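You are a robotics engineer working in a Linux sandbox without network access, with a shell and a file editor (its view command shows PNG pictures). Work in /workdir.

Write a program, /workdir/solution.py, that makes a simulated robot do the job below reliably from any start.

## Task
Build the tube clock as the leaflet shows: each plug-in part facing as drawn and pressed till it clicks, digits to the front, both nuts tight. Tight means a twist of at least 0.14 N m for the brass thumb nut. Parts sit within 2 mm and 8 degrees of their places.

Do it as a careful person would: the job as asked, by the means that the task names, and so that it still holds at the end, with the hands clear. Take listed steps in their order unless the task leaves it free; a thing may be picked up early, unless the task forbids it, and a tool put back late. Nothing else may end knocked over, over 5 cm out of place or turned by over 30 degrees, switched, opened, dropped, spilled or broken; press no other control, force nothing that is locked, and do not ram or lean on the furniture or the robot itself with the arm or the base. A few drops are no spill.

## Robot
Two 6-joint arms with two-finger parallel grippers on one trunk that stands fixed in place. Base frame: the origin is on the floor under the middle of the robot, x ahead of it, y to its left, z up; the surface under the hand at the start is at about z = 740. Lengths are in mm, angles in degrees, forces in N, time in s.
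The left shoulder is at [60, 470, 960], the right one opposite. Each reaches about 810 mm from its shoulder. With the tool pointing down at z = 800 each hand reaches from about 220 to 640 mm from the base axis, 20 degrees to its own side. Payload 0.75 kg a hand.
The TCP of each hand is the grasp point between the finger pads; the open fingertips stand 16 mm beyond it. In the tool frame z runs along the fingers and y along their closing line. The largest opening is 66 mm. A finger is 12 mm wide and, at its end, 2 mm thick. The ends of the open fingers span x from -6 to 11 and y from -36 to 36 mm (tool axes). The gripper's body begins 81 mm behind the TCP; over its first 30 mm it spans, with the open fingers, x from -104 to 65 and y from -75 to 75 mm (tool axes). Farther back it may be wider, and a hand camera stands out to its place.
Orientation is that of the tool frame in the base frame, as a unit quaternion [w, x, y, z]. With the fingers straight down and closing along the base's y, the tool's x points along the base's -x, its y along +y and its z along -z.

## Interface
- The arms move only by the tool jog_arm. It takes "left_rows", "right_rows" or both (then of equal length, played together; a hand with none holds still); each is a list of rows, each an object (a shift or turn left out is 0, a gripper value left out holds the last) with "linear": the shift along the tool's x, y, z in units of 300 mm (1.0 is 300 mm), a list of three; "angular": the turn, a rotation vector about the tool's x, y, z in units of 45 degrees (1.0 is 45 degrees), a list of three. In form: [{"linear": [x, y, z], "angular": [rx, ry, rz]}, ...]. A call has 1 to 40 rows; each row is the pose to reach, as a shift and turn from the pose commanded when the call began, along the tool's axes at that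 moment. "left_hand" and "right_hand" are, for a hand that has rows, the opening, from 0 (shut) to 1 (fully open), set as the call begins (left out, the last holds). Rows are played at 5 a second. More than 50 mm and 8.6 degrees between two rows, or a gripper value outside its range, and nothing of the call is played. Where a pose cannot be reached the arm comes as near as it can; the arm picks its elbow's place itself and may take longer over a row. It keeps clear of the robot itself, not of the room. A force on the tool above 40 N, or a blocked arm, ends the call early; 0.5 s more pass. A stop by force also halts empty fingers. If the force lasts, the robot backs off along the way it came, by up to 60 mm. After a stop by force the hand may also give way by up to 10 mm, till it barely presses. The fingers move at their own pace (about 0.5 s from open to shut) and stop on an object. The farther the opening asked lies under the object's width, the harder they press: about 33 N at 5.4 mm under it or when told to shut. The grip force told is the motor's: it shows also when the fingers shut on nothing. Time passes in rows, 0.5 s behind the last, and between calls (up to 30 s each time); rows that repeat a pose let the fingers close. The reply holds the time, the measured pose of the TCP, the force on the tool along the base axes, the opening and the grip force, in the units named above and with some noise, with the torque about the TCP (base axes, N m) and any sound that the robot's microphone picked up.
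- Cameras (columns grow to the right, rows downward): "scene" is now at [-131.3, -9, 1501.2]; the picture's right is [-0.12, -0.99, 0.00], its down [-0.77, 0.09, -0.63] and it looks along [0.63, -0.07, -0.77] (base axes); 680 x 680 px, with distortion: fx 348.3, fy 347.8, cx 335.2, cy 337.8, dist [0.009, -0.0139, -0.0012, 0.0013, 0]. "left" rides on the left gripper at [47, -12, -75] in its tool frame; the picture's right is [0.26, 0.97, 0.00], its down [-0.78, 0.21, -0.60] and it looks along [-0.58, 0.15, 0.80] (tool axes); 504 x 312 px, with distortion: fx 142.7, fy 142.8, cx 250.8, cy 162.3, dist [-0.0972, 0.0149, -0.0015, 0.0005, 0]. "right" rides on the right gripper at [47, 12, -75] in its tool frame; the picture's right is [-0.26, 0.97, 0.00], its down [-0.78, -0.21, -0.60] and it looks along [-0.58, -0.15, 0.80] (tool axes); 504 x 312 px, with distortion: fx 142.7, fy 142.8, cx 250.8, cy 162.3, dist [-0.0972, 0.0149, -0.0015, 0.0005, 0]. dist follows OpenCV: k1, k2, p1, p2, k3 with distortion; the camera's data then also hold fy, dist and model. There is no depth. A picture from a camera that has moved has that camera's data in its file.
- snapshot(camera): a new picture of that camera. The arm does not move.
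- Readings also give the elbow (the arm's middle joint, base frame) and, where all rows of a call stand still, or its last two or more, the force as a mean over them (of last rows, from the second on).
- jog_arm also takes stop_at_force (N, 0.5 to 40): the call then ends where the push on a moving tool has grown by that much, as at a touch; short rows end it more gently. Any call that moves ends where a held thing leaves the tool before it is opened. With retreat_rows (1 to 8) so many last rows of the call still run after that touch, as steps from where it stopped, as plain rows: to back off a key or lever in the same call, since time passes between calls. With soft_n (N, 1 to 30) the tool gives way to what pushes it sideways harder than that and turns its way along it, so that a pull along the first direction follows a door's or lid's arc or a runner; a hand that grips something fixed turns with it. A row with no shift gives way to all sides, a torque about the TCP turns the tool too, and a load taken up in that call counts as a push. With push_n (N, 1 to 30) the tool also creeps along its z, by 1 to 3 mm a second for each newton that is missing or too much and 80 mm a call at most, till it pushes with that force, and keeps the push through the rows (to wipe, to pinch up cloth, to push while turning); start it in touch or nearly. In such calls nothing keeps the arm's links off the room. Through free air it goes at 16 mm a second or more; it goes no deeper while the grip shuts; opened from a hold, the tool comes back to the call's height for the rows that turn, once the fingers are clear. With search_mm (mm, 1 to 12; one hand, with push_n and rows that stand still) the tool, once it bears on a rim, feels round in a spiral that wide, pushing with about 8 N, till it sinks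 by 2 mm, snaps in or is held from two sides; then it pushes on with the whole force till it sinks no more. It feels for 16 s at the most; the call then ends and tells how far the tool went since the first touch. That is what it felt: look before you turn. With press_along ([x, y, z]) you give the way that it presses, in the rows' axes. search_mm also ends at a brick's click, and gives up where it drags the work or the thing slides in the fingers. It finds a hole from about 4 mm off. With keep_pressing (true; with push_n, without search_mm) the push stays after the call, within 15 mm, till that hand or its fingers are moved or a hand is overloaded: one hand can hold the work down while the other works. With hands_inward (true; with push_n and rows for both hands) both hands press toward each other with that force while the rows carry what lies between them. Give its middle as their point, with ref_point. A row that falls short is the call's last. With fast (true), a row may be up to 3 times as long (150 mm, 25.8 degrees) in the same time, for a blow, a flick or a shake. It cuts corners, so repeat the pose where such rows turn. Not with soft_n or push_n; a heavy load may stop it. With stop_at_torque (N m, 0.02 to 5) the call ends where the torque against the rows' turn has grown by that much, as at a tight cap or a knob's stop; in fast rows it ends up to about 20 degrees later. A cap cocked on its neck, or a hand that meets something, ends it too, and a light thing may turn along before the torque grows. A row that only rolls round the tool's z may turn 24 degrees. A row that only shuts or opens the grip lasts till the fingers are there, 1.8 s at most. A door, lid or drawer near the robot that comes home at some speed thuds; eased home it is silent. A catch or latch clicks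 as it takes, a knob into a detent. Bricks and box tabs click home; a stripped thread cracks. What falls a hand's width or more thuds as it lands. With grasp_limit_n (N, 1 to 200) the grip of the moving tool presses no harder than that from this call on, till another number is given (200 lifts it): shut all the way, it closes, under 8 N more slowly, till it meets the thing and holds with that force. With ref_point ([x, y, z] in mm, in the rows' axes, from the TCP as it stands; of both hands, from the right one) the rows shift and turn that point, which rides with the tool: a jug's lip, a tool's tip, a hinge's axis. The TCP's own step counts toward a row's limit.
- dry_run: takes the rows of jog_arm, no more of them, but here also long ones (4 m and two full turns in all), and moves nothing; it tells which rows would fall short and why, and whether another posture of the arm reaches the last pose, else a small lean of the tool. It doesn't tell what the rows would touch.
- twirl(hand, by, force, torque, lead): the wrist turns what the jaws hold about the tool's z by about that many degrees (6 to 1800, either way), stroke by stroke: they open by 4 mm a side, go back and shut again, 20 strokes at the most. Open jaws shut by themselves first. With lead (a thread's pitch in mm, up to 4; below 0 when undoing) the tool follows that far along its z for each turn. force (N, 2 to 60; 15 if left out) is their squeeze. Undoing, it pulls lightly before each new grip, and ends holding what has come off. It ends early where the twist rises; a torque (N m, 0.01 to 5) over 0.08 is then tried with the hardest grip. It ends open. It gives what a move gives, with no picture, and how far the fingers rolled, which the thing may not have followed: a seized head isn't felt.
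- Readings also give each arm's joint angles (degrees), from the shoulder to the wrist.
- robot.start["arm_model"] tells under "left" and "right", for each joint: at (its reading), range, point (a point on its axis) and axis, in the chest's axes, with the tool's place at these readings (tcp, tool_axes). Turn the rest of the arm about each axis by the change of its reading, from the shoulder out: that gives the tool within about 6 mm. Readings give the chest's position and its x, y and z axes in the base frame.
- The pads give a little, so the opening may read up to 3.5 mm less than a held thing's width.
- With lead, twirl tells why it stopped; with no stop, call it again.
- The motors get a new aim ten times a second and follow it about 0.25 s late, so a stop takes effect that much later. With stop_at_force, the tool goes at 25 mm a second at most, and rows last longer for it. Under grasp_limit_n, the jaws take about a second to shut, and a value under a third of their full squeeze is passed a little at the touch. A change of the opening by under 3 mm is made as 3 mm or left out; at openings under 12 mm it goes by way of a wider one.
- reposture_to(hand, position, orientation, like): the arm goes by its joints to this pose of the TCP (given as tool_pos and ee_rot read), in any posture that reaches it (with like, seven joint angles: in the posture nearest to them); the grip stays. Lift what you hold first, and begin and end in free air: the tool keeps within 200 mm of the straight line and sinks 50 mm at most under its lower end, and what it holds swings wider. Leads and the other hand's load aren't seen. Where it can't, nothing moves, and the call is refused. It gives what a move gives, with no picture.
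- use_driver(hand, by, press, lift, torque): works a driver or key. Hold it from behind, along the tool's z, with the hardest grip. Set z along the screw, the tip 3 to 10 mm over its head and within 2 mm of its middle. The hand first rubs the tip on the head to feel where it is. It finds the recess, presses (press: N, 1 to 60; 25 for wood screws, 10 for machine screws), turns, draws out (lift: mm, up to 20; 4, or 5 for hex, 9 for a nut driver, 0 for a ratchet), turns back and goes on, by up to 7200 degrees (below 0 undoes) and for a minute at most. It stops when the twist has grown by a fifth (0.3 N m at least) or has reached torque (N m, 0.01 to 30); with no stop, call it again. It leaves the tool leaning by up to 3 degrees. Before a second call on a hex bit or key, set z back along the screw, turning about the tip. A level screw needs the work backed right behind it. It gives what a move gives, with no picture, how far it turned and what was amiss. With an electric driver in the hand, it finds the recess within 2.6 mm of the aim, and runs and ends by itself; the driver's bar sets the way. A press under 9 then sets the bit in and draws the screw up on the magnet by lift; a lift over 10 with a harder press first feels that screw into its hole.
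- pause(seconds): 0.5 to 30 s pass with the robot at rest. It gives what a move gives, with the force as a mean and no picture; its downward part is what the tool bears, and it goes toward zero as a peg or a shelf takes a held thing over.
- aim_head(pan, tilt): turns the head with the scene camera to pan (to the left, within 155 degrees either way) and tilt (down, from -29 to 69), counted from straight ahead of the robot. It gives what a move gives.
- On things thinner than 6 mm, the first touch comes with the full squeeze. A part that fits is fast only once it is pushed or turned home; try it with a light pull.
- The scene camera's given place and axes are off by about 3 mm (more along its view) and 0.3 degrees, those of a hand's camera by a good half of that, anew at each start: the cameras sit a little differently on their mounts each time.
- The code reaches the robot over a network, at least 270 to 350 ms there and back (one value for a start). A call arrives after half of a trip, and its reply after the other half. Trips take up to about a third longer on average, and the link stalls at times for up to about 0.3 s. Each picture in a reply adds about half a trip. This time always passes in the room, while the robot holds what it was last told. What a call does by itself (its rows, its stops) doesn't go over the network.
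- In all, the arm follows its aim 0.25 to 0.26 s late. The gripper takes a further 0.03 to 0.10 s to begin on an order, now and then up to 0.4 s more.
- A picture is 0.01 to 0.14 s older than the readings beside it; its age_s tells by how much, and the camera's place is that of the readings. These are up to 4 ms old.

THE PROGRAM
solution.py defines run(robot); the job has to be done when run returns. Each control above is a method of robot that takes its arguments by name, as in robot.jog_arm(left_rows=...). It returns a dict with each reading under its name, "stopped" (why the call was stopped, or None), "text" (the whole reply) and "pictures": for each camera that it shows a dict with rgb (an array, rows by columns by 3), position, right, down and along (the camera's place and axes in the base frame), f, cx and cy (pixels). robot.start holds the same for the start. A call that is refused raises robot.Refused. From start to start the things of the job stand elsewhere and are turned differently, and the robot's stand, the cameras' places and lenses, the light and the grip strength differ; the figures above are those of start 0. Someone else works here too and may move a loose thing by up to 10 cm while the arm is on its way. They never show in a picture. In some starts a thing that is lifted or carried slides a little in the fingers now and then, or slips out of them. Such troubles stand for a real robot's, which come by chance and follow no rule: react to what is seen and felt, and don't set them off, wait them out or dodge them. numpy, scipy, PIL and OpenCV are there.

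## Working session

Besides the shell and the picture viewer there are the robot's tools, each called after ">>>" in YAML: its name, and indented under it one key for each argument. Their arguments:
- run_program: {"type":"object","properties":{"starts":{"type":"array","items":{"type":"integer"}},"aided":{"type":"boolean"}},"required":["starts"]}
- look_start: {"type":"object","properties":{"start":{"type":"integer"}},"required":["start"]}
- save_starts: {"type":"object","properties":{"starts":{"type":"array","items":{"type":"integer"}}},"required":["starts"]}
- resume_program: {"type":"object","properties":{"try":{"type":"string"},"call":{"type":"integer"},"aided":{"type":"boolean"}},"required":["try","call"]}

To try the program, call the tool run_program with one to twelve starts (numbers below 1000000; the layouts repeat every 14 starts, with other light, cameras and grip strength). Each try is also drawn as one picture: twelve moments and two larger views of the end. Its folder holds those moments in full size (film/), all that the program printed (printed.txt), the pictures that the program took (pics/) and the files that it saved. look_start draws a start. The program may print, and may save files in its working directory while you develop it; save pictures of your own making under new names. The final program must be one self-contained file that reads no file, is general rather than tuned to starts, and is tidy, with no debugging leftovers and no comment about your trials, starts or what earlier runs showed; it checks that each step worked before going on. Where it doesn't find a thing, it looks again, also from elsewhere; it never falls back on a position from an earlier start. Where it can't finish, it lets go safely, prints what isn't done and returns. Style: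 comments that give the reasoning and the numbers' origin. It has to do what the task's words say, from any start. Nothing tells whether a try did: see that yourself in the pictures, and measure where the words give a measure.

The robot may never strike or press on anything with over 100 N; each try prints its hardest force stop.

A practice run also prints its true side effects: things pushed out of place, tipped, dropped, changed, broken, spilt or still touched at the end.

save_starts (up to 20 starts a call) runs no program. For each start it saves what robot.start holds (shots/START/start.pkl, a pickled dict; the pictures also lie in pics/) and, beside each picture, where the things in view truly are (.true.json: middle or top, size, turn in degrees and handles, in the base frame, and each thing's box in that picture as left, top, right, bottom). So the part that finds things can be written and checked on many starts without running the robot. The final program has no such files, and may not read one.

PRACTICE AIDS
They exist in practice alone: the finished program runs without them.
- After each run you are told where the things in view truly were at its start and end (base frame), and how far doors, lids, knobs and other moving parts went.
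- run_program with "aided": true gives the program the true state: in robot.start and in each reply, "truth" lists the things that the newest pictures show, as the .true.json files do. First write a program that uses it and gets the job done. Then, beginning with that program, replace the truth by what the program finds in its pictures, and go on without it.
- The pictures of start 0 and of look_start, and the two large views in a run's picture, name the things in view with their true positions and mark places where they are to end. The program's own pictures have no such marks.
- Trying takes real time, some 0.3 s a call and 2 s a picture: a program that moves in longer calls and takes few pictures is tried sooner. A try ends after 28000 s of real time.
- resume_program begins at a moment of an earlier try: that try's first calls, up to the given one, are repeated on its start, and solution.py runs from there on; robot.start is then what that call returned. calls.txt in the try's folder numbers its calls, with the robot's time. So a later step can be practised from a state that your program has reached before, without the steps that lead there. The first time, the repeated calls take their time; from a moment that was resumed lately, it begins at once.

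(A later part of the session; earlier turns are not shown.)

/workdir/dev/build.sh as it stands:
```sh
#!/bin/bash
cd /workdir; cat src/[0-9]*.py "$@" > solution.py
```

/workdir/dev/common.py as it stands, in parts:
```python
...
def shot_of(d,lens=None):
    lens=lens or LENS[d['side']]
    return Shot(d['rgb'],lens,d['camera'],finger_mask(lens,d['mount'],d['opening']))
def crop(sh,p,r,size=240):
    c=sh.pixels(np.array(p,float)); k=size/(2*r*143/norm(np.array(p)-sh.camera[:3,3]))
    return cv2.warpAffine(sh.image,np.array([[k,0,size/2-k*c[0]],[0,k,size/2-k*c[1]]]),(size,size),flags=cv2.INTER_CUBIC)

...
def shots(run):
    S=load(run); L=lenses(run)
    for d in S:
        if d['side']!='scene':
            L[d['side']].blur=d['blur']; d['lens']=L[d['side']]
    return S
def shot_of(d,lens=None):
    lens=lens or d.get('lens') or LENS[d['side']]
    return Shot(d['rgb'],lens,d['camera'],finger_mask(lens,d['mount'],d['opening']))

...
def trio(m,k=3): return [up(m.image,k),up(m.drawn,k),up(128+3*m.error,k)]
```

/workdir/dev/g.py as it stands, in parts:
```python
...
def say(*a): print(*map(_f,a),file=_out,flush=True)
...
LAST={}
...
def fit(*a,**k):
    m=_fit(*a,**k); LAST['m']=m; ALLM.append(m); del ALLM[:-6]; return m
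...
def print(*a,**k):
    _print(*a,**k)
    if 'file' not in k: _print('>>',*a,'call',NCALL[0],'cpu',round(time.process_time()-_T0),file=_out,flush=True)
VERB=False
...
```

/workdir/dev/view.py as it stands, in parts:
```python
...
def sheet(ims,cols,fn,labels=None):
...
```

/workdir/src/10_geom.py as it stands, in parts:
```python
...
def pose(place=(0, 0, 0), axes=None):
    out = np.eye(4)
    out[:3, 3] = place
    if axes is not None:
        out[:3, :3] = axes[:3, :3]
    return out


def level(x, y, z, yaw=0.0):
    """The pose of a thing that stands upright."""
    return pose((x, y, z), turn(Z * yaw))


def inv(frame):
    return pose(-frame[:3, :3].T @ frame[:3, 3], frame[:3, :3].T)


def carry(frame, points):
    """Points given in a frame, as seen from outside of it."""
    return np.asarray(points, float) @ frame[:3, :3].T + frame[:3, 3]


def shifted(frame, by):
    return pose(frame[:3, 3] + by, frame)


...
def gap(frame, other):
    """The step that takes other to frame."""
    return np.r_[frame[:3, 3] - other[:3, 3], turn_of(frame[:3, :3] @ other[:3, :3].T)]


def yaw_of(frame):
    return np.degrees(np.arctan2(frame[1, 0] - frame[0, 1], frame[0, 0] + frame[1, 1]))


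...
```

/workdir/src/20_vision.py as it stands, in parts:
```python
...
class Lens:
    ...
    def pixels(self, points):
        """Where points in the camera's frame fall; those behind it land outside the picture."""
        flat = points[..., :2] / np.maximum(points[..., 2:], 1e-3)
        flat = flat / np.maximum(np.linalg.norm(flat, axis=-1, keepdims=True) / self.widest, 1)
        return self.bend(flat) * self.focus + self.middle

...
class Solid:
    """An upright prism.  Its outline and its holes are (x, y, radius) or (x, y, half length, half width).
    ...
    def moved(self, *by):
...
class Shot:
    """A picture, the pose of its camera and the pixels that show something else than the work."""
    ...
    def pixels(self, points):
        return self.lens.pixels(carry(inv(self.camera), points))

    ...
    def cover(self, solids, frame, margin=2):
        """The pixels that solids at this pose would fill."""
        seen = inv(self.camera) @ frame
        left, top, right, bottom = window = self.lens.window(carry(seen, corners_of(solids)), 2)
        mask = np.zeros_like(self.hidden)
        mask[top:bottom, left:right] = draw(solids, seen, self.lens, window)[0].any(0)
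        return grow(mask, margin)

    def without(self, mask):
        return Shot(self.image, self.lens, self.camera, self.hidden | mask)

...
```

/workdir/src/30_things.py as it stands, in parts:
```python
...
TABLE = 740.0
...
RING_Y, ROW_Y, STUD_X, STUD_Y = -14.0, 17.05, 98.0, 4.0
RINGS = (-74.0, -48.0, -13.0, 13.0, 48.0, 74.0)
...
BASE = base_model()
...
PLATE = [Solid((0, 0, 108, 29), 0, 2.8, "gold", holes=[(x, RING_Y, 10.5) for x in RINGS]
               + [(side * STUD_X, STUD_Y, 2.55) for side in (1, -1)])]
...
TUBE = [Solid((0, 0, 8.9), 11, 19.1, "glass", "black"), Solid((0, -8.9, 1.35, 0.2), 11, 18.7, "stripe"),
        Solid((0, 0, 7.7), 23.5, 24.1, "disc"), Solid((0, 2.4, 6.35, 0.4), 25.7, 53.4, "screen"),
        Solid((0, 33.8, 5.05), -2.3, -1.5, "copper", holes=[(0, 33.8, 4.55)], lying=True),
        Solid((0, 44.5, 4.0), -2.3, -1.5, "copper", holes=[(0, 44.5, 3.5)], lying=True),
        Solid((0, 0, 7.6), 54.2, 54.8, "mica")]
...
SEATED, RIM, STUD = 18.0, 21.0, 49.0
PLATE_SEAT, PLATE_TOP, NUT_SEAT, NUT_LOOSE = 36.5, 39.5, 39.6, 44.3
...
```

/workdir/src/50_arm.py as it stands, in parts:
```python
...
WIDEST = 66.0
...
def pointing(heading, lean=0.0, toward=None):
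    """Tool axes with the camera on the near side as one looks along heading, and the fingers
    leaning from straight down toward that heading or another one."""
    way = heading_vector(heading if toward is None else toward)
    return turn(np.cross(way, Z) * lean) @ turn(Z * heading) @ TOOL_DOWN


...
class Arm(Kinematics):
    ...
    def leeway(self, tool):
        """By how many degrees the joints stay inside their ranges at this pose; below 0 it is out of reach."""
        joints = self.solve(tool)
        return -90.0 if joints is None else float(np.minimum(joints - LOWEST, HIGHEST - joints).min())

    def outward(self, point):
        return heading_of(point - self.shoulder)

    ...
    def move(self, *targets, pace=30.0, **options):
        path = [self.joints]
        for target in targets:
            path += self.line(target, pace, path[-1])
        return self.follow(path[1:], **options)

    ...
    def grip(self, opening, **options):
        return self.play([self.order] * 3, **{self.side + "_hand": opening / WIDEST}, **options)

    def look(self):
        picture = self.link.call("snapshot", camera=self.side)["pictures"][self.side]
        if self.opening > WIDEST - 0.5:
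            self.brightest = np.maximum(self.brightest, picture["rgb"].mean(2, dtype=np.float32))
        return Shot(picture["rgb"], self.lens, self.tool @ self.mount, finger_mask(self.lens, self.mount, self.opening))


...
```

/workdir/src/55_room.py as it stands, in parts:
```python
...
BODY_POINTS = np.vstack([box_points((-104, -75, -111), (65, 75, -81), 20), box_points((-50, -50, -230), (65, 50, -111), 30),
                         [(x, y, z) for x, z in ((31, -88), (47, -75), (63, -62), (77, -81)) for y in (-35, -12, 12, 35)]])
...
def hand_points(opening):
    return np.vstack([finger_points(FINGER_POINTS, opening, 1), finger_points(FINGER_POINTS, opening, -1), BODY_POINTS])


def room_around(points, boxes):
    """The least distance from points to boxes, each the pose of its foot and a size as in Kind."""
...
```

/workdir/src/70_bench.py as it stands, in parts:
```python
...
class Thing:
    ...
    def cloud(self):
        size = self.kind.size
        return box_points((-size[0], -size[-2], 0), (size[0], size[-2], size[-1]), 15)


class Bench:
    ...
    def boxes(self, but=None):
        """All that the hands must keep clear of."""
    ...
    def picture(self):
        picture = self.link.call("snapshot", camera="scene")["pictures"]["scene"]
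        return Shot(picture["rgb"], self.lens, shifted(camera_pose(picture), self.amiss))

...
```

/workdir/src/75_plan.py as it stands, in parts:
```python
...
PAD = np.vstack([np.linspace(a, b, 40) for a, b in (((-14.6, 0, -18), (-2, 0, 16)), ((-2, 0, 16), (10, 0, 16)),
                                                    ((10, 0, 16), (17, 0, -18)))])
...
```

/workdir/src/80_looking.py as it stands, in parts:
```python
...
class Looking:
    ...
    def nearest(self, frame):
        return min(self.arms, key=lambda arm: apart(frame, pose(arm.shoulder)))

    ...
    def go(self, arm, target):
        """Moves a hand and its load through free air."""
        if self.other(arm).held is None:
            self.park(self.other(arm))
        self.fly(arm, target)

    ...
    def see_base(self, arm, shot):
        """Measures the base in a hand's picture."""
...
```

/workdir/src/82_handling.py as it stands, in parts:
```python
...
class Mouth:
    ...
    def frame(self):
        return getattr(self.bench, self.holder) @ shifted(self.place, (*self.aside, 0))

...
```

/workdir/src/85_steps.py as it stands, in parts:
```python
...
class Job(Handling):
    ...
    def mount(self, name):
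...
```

```bash
cd /workdir && cat > dev/x.py <<'EOF'
RESUME=('043_start23',1082); VERB=False
def main(job):
    b=job.bench
    for tube in [t for t in b.mounted if t.kind.name=='tube']:
        F=b.base@tube.frame; arm=job.nearest(F); arm.grip(WIDEST)
        for lean,aside in ((30,0),(45,0),(45,15),(45,-15),(55,0)):
            axes=pointing(yaw_of(F)+90+aside,lean)
            for distance in range(120,200,6):
                sight=np.array([-0.3,-np.sign(arm.mount[1,3])*0.08,0.95])*distance
                tool=pose(carry(F,25*Z)-axes@(sight+arm.mount[:3,3]),axes); cloud=carry(tool,hand_points(WIDEST))
                if arm.leeway(tool)>2 and room_around(cloud,b.boxes())>10 and cloud[:,2].min()>TABLE+12: break
            else: say('none',lean,aside,arm.leeway(tool)); continue
            try: job.go(arm,tool); shot=arm.look(); job.see_base(arm,shot)
            except Trouble as t: say(t); continue
            SHOTS[-1].update(tube=tube.frame,base=b.base,lean=lean,aside=aside); say(lean,aside,distance,tool[:3,3],arm.leeway(tool),LAST['m'].score)
    arm=job.arms[1]; arm.grip(20)
    for lean in (-30,-40,-50,55,65):
        p=np.array([480.,-200,TABLE]); h=arm.outward(p)+(180 if lean<0 else 0)+(20 if lean<0 else 0)
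        tool=pose(p+90*Z,pointing(h,lean)); say(lean,arm.leeway(tool),arm.leeway(shifted(tool,-80*Z)))
        job.go(arm,tool); r=arm.move(shifted(tool,-90*Z),pace=4,free=False,stop_at_force=10)
        say('lean',lean,'tip',carry(arm.tool,PAD)[:,2].min()-TABLE,'body',carry(arm.tool,BODY_POINTS)[:,2].min()-TABLE,r['stopped'],arm.force,arm.torque); b.picture()
        arm.move(tool)
EOF
dev/build.sh dev/g.py dev/x.py; tail -3 runs/043_start23/calls.txt | cut -c1-200
```

```text
1222 2830.6 s jog_arm
1223 2832.8 s jog_arm
1224 2838.0 s jog_arm
```

>>> resume_program:
  try: "043_start23"
  call: 1082
  aided: true

```text
start 23: the program ran to its end; ended at 2719 s after 72 calls; force stops 0; side effects: none; picture: runs/047_start23/film.png
truly, at the start (base frame, mm): clock base middle [319.0, -158.0, 764.0], turned -97.0 degrees; gold cover plate middle [591.0, 47.0, 753.0], turned -91.0 degrees; black sleeve middle [444.0, -260.0, 749.0], turned -166.0 degrees; black sleeve middle [409.0, -56.0, 749.0], turned -157.0 degrees; controller chip middle [451.0, 43.0, 744.0], turned 75.0 degrees; red power module middle [472.0, -114.0, 748.0], turned -15.0 degrees; blue timer module middle [653.0, -415.0, 746.0], turned 104.0 degrees; brass thumb nut middle [563.0, -254.0, 746.0], turned -18.0 degrees; brass thumb nut middle [659.0, -135.0, 746.0], turned -87.0 degrees; digit tube middle [400.0, 260.0, 778.0], turned -77.0 degrees; digit tube middle [404.0, 214.0, 778.0], turned -99.0 degrees; digit tube middle [408.0, 168.0, 778.0], turned -60.0 degrees; digit tube middle [451.0, 265.0, 778.0], turned -90.0 degrees; digit tube middle [456.0, 219.0, 778.0], turned -73.0 degrees; digit tube middle [460.0, 173.0, 778.0], turned -113.0 degrees; tube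 rack middle [430.0, 216.0, 748.0], turned -85.0 degrees
truly, at the end (base frame, mm): clock base middle [305.0, -11.0, 764.0], turned -96.0 degrees; gold cover plate middle [305.0, -11.0, 778.0], turned -96.0 degrees; black sleeve middle [320.0, 85.0, 767.0], turned -145.0 degrees; black sleeve middle [299.0, -107.0, 767.0], turned -132.0 degrees; red power module middle [323.0, -11.0, 766.0], turned -96.0 degrees; round buzzer middle [315.0, -82.0, 764.0], turned -38.0 degrees; brass thumb nut middle [299.0, -108.0, 786.0], turned -17.0 degrees; brass thumb nut middle [320.0, 85.0, 786.0], turned -58.0 degrees; digit tube middle [300.0, 64.0, 791.0], turned -97.0 degrees; digit tube middle [297.0, 39.0, 791.0], turned -98.0 degrees; digit tube middle [290.0, -22.0, 791.0], turned -83.0 degrees; digit tube middle [451.0, 264.0, 778.0], turned -90.0 degrees; digit tube middle [455.0, 219.0, 778.0], turned -72.0 degrees; digit tube middle [460.0, 173.0, 778.0], turned -112.0 degrees; key switch middle [483.0, -451.0, 748.0], turned -81.0 degrees; key switch middle [545.0, -451.0, 748.0], turned -100.0 degrees
```

```bash
cd /workdir/dev && cat ../runs/047_start23/out.txt | cut -c1-170; ls ../runs/047_start23; cp -n ../runs/043_start23/lenses.pkl ../runs/047_start23/; export OMP_NUM_THREADS=1 && timeout 100 python - <<'EOF'
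from common import *
S=shots('047'); ims=[];lab=[]
for i,d in enumerate(S):
    if 'tube' in d:
        F=d['base']@d['tube']; ims.append(crop(shot_of(d),carry(F,30*Z),45,280)); lab.append(f"{i} {d['lean']} {d['aside']} x{d['tube'][0,3]:.0f}")
sheet(ims,5,'/workdir/v/a.png',lab)
EOF
```

```text
30 0 150 [270.0 69.8 841.7] 38.42 0.85
45 0 138 [266.4 71.2 826.2] 38.28 0.73
45 15 144 [261.2 60.9 829.0] 34.46 0.79
45 -15 132 [273.8 78.4 823.4] 29.01 0.71
55 0 138 [259.3 71.9 819.5] 31.1 0.76
30 0 150 [264.1 43.8 842.8] 40.73 0.86
45 0 132 [265.7 45.1 824.6] 36.2 0.81
45 15 132 [265.8 37.5 824.6] 30.18 0.8
   base #8 0.73 0.83 moved [-2.7 0.6 -0.9 1.0] err [-1.0 3.4 -1.1] 0.8
45 -15 138 [262.5 53.9 827.3] 32.36 0.73
55 0 132 [259.0 45.7 818.9] 32.34 0.75
30 0 120 [277.6 -21.5 823.1] 31.38 0.88
45 0 120 [267.5 -20.6 818.9] 27.99 0.83
45 15 120 [268.8 -26.1 818.9] 33.7 0.84
45 -15 126 [263.0 -12.7 821.6] 21.32 0.74
55 0 120 [261.6 -20.0 814.7] 24.11 0.82
-30 17.28 8.89
   call 1135 stopped in row 22 (right hand): the force on the tool changed by 
lean -30 tip -0.39 body 32.28 stopped in row 22 (right hand): the force on the tool changed by as much as was asked; the commanded pose now lies on the row's line, as far
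-40 11.36 1.78
   call 1139 stopped in row 22 (right hand): the force on the tool changed by 
lean -40 tip -0.61 body 7.72 stopped in row 22 (right hand): the force on the tool changed by as much as was asked; the commanded pose now lies on the row's line, as far 
-50 -3.18 -21.29
   call 1143 stopped in row 21 (right hand): the force on the tool changed by 
lean -50 tip 5.71 body -10.79 stopped in row 21 (right hand): the force on the tool changed by as much as was asked; the commanded pose now lies on the row's line, as far
55 -73.03 -73.22
lean 55 tip 37.53 body 39.8 None [-2.7 -2.0 1.5] [-0.0 0.1 -0.0]
65 -73.21 -73.28
lean 65 tip 41.98 body 29.94 None [-2.7 -1.9 2.5] [-0.1 0.1 -0.0]
calls.txt
film
film.png
log.pkl
moves.pkl
out.txt
pics
printed.txt
solution.py
```

View /workdir/v/a.png

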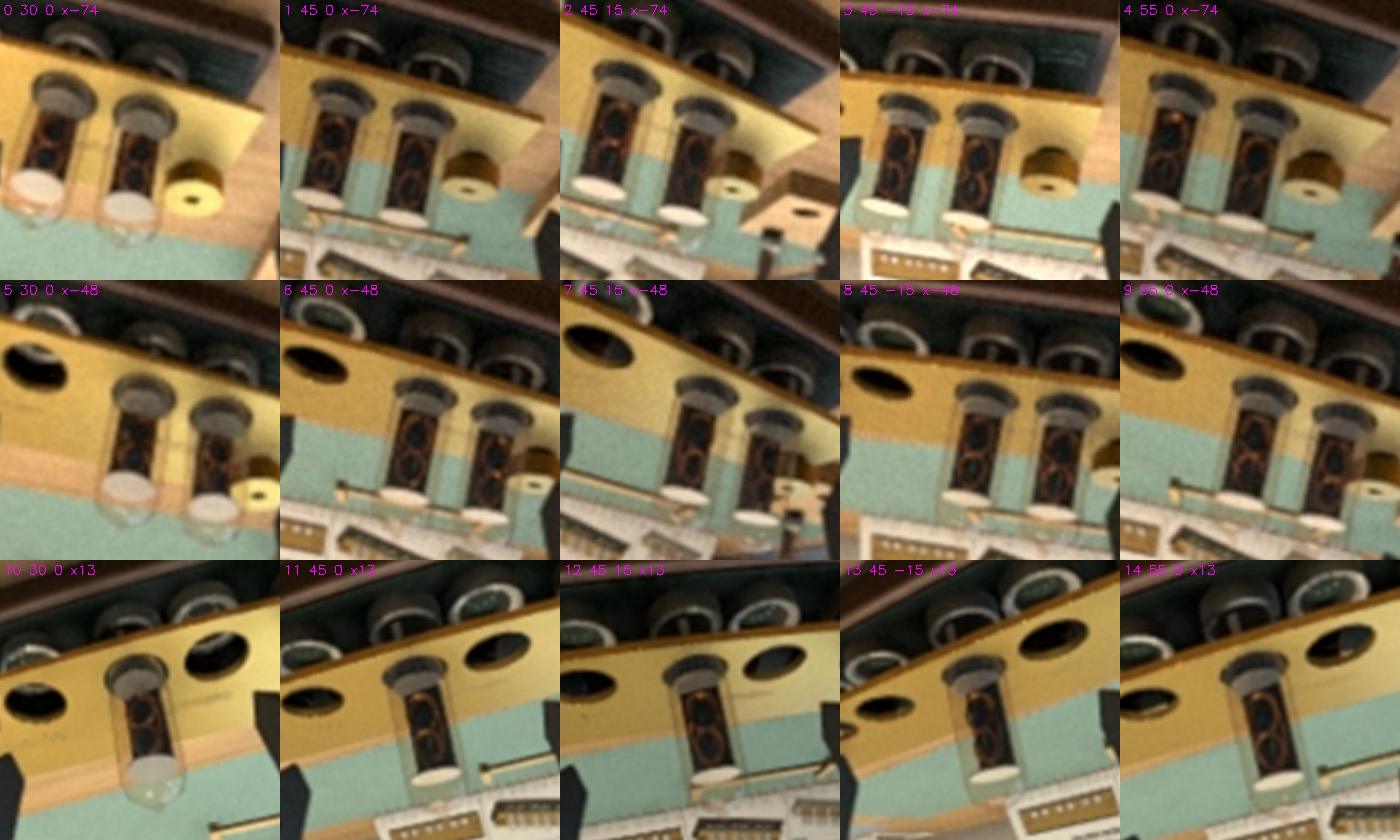

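```bash
cd /workdir/dev && cat > u5.py <<'EOF'
from common import *
S=shots('047'); ims=[];lab=[]
T2=[Solid((0,0,8.9),6,19.1,"glass","black"),Solid((0,-8.9,1.35,0.2),6,18.7,"stripe")]+TUBE[2:]
FRONT=[Solid((0,-21.5,108,7.5),0,2.8,"gold",holes=PLATE[0].holes).moved(0,-.4,PLATE_SEAT)]
for i,d in enumerate(S):
    if 'tube' in d:
        shot=shot_of(d); shot=Shot(shot.image,shot.lens,inv(d['base'])@shot.camera,shot.hidden)
        s1=shot.without(shot.cover(FRONT,np.eye(4),0))
        out=[]
        for sh,model in ((s1,T2),(s1,TUBE),(s1,TUBE[2:])):
            rough=max((fit(sh,model,d['tube']@level(0,0,0,y),(1,1,1,1,1,8),(0.5,),rounds=2,judged=.5) for y in range(-30,31,15)),key=score_of)
            m=max((fit(sh,model,rough.frame@level(0,0,0,y),(1,1,1,1,1,15),(1,0,0),judged=.3) for y in (0,-8,8)),key=score_of)
            out.append('%.2f yaw %5.1f sd %.1f %s'%(m.score,yaw_of(m.frame),np.sqrt(np.linalg.inv(m.sure)[5,5]),gap(m.frame,d['tube'])[:3].round(1)))
            if model is T2 and i in (1,4,6,9,11,14): ims+=trio(m,5)
        print(i,d['lean'],d['aside'],' | '.join(out))
sheet(ims,9,'/workdir/v/a.png')
EOF
export OMP_NUM_THREADS=1; timeout 300 python u5.py
```

```text
0 30 0 0.72 yaw   3.1 sd 1.5 [-0.1 -0.1 -0.2] | 0.74 yaw  -0.2 sd 1.6 [-0.2  0.1 -0.1] | 0.82 yaw   1.6 sd 1.9 [-0.1  0.4  0. ]
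1 45 0 0.67 yaw  -0.0 sd 1.7 [0.2 0.8 0.8] | 0.74 yaw   3.2 sd 1.9 [0.3 1.  0.9] | 0.83 yaw   0.0 sd 2.3 [0.1 0.9 0.8]
2 45 15 0.73 yaw   2.6 sd 1.7 [-0.1 -0.1  0.5] | 0.74 yaw   1.8 sd 1.9 [-0.1  0.   0.6] | 0.86 yaw  -5.2 sd 2.3 [-0.1  0.2  0.6]
3 45 -15 0.63 yaw   3.8 sd 1.8 [-0.   0.5  1.1] | 0.72 yaw   6.2 sd 1.9 [0.1 0.3 1.6] | 0.82 yaw   4.0 sd 2.3 [0.  0.6 1.2]
4 55 0 0.67 yaw  25.9 sd 1.8 [1.3 0.  1. ] | 0.70 yaw   1.3 sd 1.9 [0.1 0.5 0.7] | 0.84 yaw  -8.9 sd 2.3 [-0.4  0.6  0.9]
5 30 0 0.64 yaw  34.2 sd 1.8 [ 1.6 -0.6  0.3] | 0.61 yaw  41.2 sd 2.0 [ 1.8 -0.6  0.6] | 0.81 yaw   0.6 sd 2.0 [ 0.   0.5 -0.2]
6 45 0 0.72 yaw  -0.5 sd 1.7 [0.1 0.2 0.3] | 0.73 yaw  -5.9 sd 1.8 [-0.2  0.2  0.4] | 0.82 yaw  -3.0 sd 2.3 [-0.1  0.5  0.5]
7 45 15 0.76 yaw  -2.2 sd 1.8 [-0.2 -0.1 -0.1] | 0.77 yaw  -2.3 sd 1.9 [-0.4  0.2 -0.1] | 0.85 yaw  -7.5 sd 2.3 [-0.4  0.1  0. ]
8 45 -15 0.66 yaw  -1.4 sd 1.8 [-0.2  0.9  0.7] | 0.73 yaw  -2.0 sd 1.9 [-0.2  0.8  0.9] | 0.83 yaw   2.6 sd 2.3 [-0.   0.7  0.8]
9 55 0 0.64 yaw  19.2 sd 1.8 [1.3 0.4 0.6] | 0.69 yaw  -3.2 sd 1.9 [0.1 0.3 0.5] | 0.82 yaw  -8.2 sd 2.3 [-0.1  0.5  0.6]
10 30 0 0.66 yaw  22.0 sd 1.5 [ 0.4 -0.3 -0.2] | 0.73 yaw  17.4 sd 1.6 [ 0.4  0.3 -0.2] | 0.80 yaw  16.2 sd 1.9 [ 0.3  0.4 -0.3]
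11 45 0 0.76 yaw  13.9 sd 1.7 [ 0.1 -0.1 -0.2] | 0.79 yaw  19.7 sd 1.8 [0.3 0.1 0.2] | 0.85 yaw  17.5 sd 2.2 [0.3 0.3 0.2]
12 45 15 0.77 yaw  12.8 sd 1.7 [ 0.1 -0.2 -0.5] | 0.79 yaw  11.0 sd 1.8 [-0.   0.1 -0.4] | 0.83 yaw  14.0 sd 2.2 [ 0.   0.2 -0.3]
13 45 -15 0.73 yaw  14.4 sd 1.8 [ 0.3 -0.5 -0.5] | 0.79 yaw  14.5 sd 1.9 [ 0.5 -0.1 -0.4] | 0.86 yaw  17.7 sd 2.2 [ 0.4 -0.1 -0.3]
14 55 0 0.76 yaw  12.9 sd 1.7 [ 0.1 -0.1 -0.2] | 0.79 yaw  13.6 sd 1.8 [ 0.1  0.1 -0. ] | 0.85 yaw  16.8 sd 2.2 [0.2 0.2 0.1]
```

View /workdir/v/a.png

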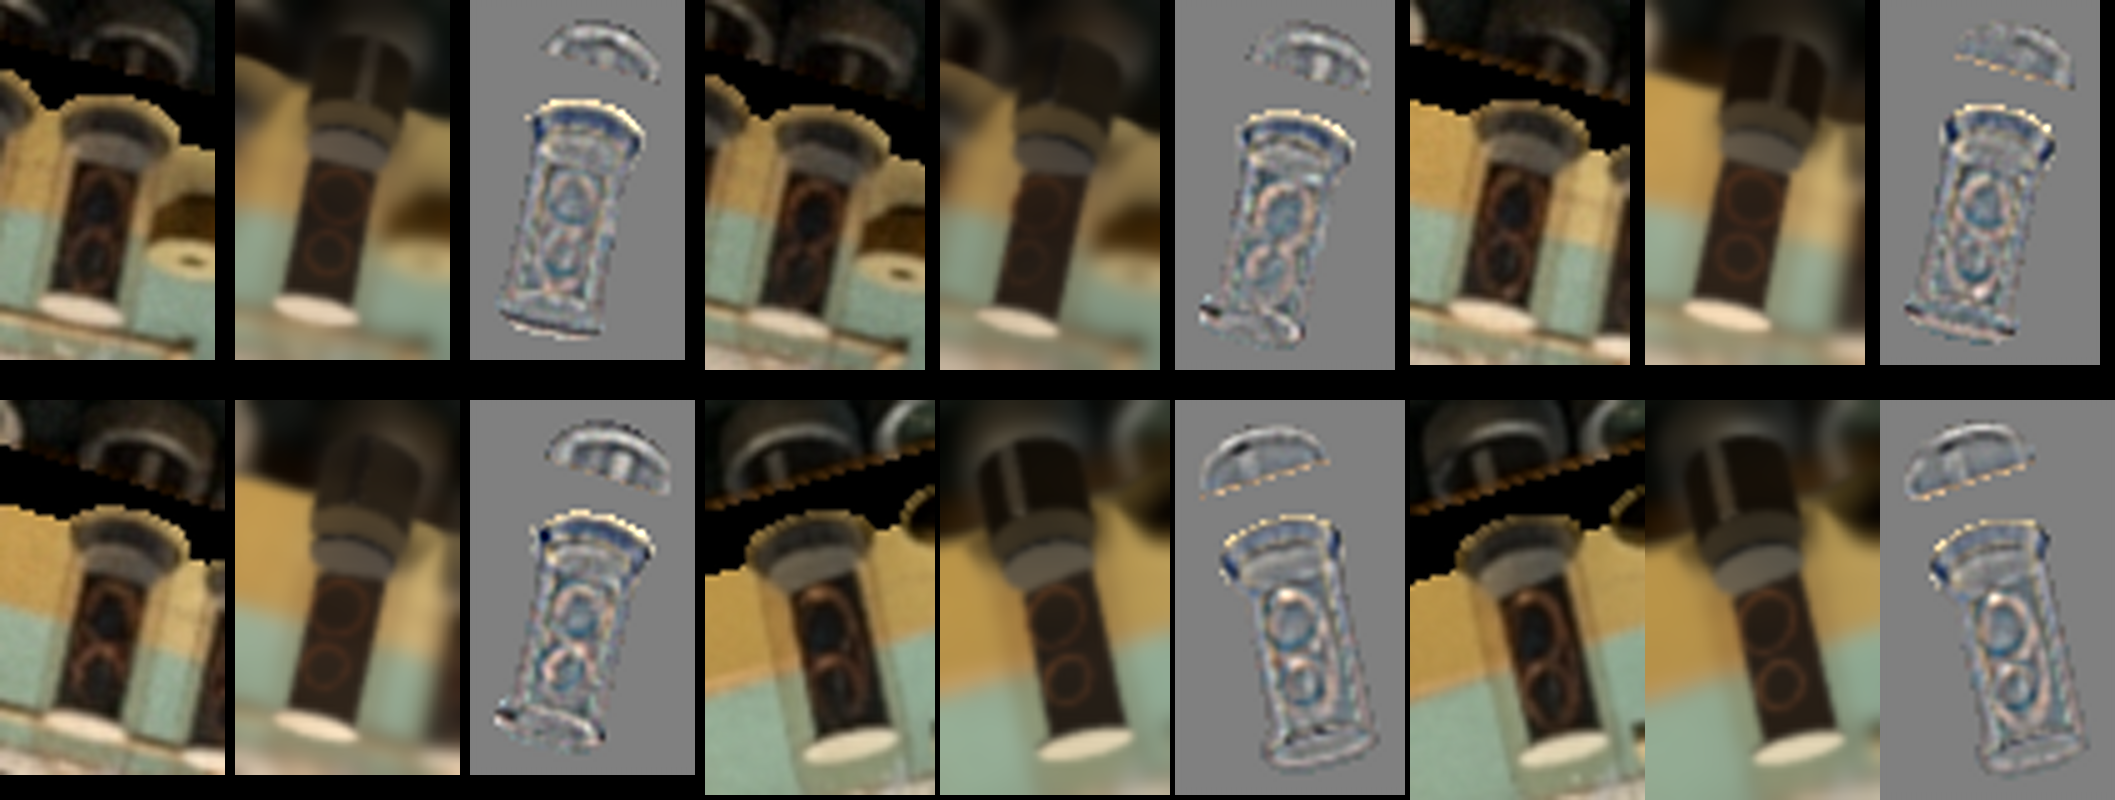

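```bash
cd /workdir/dev && cat > u6.py <<'EOF'
from common import *
S=shots('047'); ims=[]
FRONT=[Solid((0,-21.5,108,7.5),0,2.8,"gold",holes=PLATE[0].holes).moved(0,-.4,PLATE_SEAT)]
RING=[s.moved(-RINGS[0],-RING_Y,-SEATED) for s in BASE[3:5]]
SYM=[Solid((0,0,8.9),0,19.1,"glass","black"),TUBE[2],TUBE[3],TUBE[-1],Solid((0,0,12,12),PLATE_SEAT-SEATED,PLATE_TOP-SEATED,"gold",holes=[(0,0,10.5)])]+RING
def stripe(shot,frame):
    angles=np.arange(-50,50.1,.5); a=np.radians(angles)
    pts=np.array([[(8.9*np.sin(t),-8.9*np.cos(t),z) for t in a] for z in np.arange(7.5,16,.5)])
    at=shot.pixels(carry(frame,pts))[...,::-1].transpose(2,0,1)
    free=map_coordinates(shot.hidden.astype(float),at,order=1).max(1)<.05
    if free.sum()<2: return 'none'
    prof=map_coordinates(shot.image.mean(2),at,order=3)[free].mean(0)
    r=prof[36:-36]-(prof[:-72]+prof[72:])/2
    r=cv2.GaussianBlur(r[None],(0,0),6)[0]
    return '%5.1f c %.0f n %d'%(angles[36+r.argmax()],r.max(),free.sum())
for i,d in enumerate(S):
    if 'tube' in d:
        shot=shot_of(d); shot=Shot(shot.image,shot.lens,inv(d['base'])@shot.camera,shot.hidden)
        s1=shot.without(shot.cover(FRONT,np.eye(4),1))
        m=fit(s1,TUBE[2:],d['tube'],(.5,.5,.5,.3,.3,.01),(1,0))
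        print(i,d['lean'],d['aside'],stripe(s1,d['tube']),'|',stripe(s1,m.frame),gap(m.frame,d['tube'])[:3])
EOF
export OMP_NUM_THREADS=1; timeout 300 python u6.py
```

```text
0 30 0 none | none [-0.12  0.23  0.28]
1 45 0 -10.0 c 8 n 5 |  -1.5 c 16 n 2 [0.3  0.58 1.12]
2 45 15   3.5 c 19 n 4 |   1.5 c 24 n 2 [0.12 0.32 0.55]
3 45 -15  -9.5 c 18 n 5 | none [-0.18  0.69  1.4 ]
4 55 0   1.0 c 18 n 7 |  -0.5 c 24 n 4 [0.07 0.48 1.06]
5 30 0 none | none [0.19 0.25 0.19]
6 45 0  -2.5 c 23 n 6 |  -4.0 c 27 n 4 [0.15 0.3  0.63]
7 45 15  -1.0 c 28 n 5 |  -1.0 c 28 n 5 [-0.02  0.11  0.13]
8 45 -15  -5.0 c 11 n 6 |  -1.5 c 20 n 3 [-0.24  0.52  1.  ]
9 55 0  -0.5 c 29 n 8 |  -3.5 c 37 n 5 [0.42 0.41 0.76]
10 30 0 none | none [-0.42  0.11 -0.23]
11 45 0  13.0 c 42 n 5 |  16.0 c 44 n 4 [-0.41  0.23  0.22]
12 45 15  12.5 c 38 n 4 |  15.5 c 38 n 5 [-0.41 -0.11 -0.15]
13 45 -15  16.0 c 38 n 4 |  15.0 c 37 n 5 [ 0.1  -0.05 -0.26]
14 55 0  12.5 c 43 n 6 |  16.0 c 44 n 6 [-0.42  0.17  0.15]
```

```bash
cd /workdir/runs && cut -c1-250 044_start23/out.txt | head -30; grep -h "HEARD" 043*/out.txt | awk '{$NF=""; print}' | sort | uniq -c | sort -rn | head
```

```text
([(64.0, 758.0, -97.0, 0), (39.0, 758.0, -98.0, 0), (-22.0, 758.0, -83.0, 0)], [-96.0])
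gripped 17.3 ([(64.0, 758.0, -97.0, 0), (39.0, 758.0, -98.0, 0), (-22.0, 758.0, -83.0, 0)], [-96.0]) [0.1 0.1 0.0]
   HEARD pop 1093
twist 33.46 0.03 ([(64.0, 758.0, -97.0, 0), (39.0, 758.0, -98.0, 0), (-22.0, 758.0, -86.0, 0)], [-96.0])
twist 36.09 -0.03 ([(64.0, 758.0, -97.0, 0), (39.0, 758.0, -98.0, 0), (-22.0, 758.0, -89.0, 0)], [-96.0])
twist 39.03 0.0 ([(64.0, 758.0, -97.0, 0), (39.0, 758.0, -98.0, 0), (-22.0, 758.0, -92.0, 0)], [-96.0])
twist 41.88 -0.01 ([(64.0, 758.0, -97.0, 0), (39.0, 758.0, -98.0, 0), (-22.0, 758.0, -95.0, 0)], [-96.0])
twist 45.1 0.07 ([(64.0, 758.0, -97.0, 0), (39.0, 758.0, -98.0, 0), (-22.0, 758.0, -98.0, 0)], [-96.0])
   HEARD snap 1104
open ([(64.0, 758.0, -97.0, 0), (39.0, 758.0, -98.0, 0), (-22.0, 758.0, -98.0, 0)], [-96.0])
   press -3.0 F [0.1 -0.4 -4.3] moved [0.1 -0.1 0.2] None
pull 3 [0.1 -0.4 -4.3] 0.25 ([(64.0, 758.0, -97.0, 0), (38.0, 758.0, -98.0, 0), (-22.0, 758.0, -98.0, 0)], [-96.0])
   press -6.0 F [1.7 -2.9 -4.7] moved [0.9 -1.5 1.6] None
pull 6 [1.7 -2.9 -4.7] 1.57 ([(62.0, 759.0, -97.0, 1), (37.0, 759.0, -98.0, 1), (-24.0, 759.0, -98.0, 1)], [-96.0])
   press -9.0 F [1.7 -3.2 -6.4] moved [1.2 -2.7 3.9] None
pull 9 [1.7 -3.2 -6.4] 3.88 ([(60.0, 762.0, -97.0, 1), (34.0, 762.0, -98.0, 1), (-27.0, 763.0, -98.0, 1)], [-96.0])
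   press -12.0 F [0.7 -3.0 -6.8] moved [1.8 -3.8 6.8] None
pull 12 [0.7 -3.0 -6.8] 6.76 ([(55.0, 767.0, -97.0, 2), (29.0, 768.0, -98.0, 2), (-31.0, 770.0, -98.0, 2)], [-96.0])
   press -16.0 F [1.1 -1.5 -7.8] moved [2.2 -5.5 10.1] None
pull 16 [1.1 -1.5 -7.8] 10.14 ([(49.0, 775.0, -97.0, 4), (23.0, 776.0, -98.0, 4), (-38.0, 780.0, -98.0, 4)], [-96.0])
   press -20.0 F [0.6 -3.0 -6.6] moved [3.3 -8.4 18.7] None
pull 20 [0.6 -3.0 -6.6] 18.72 ([(39.0, 790.0, -97.0, 6), (14.0, 792.0, -98.0, 6), (-47.0, 798.0, -98.0, 6)], [-97.0])
([(35.0, 758.0, -100.0, 0), (9.0, 758.0, -101.0, 0), (-51.0, 758.0, -101.0, 0)], [-100.0])
     71 HEARD snap 
```

```bash
cd /workdir/runs && grep -h "stopped in" 04[13]*/out.txt | sed 's/.*hand): //' | cut -c1-45 | sort | uniq -c | sort -rn | head; grep -h "   table" 04[13]*/out.txt | awk '{print $3}' | sort -n | awk '{a[NR]=$1} END{print NR,a[1],a[2],a[5],a[int(NR/2)],a[NR-20],a[NR-12],a[NR-8],a[NR-4],a[NR]}'; grep -h -B1 "   table right 3.0\|   table left 3.0" 04[13]*/out.txt | cut -c1-130 | head -20; grep -h "stopped in" 043_start16/out.txt | head -3 | cut -c1-300
```

```text
     43 the force on the tool passed its  
     21 the torque grew by the amount ask 
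     16 the torque grew by the amount as 
      4 the torque grew by the amount asked; the comm
      3 the held thing left the tool; the 
      1 the torque grew by the amount aske 
      1 the force on the tool passed its l 
101 -1.1 -1.03 -0.67 0.07 1.34 2.12 2.74 3.0 3.0
   call 109 stopped in row 7 (right hand): the force on the tool passed its  
   table right 3.0 err [76.9 -359.4 3.0] -81.1
--
   call 82 stopped in row 9 (right hand): the force on the tool passed its  
   table right 3.0 err [37.6 -364.4 3.0] 96.6
--
   call 118 stopped in row 7 (right hand): the force on the tool passed its  
   table right 3.0 err [21.5 -366.2 3.0] 100.7
--
   call 154 stopped in row 5 (right hand): the force on the tool passed its  
   table right 3.0 err [22.3 -366.4 3.0] 99.8
--
   loose #90 nut 0.93 spot 0.65 moved [-0.2 -0.2 0.0] err [5.6 5.1 0.0]
   table right 3.0 err [3.2 4.2 3.0]
--
   call 82 stopped in row 7 (right hand): the force on the tool passed its  
   table right 3.0 err [262.7 -367.1 3.0] -45.7
   call 109 stopped in row 7 (right hand): the force on the tool passed its  
   call 119 stopped in row 1 (right hand): the force on the tool passed its  
   call 123 stopped in row 4 (right hand): the force on the tool passed its  
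```

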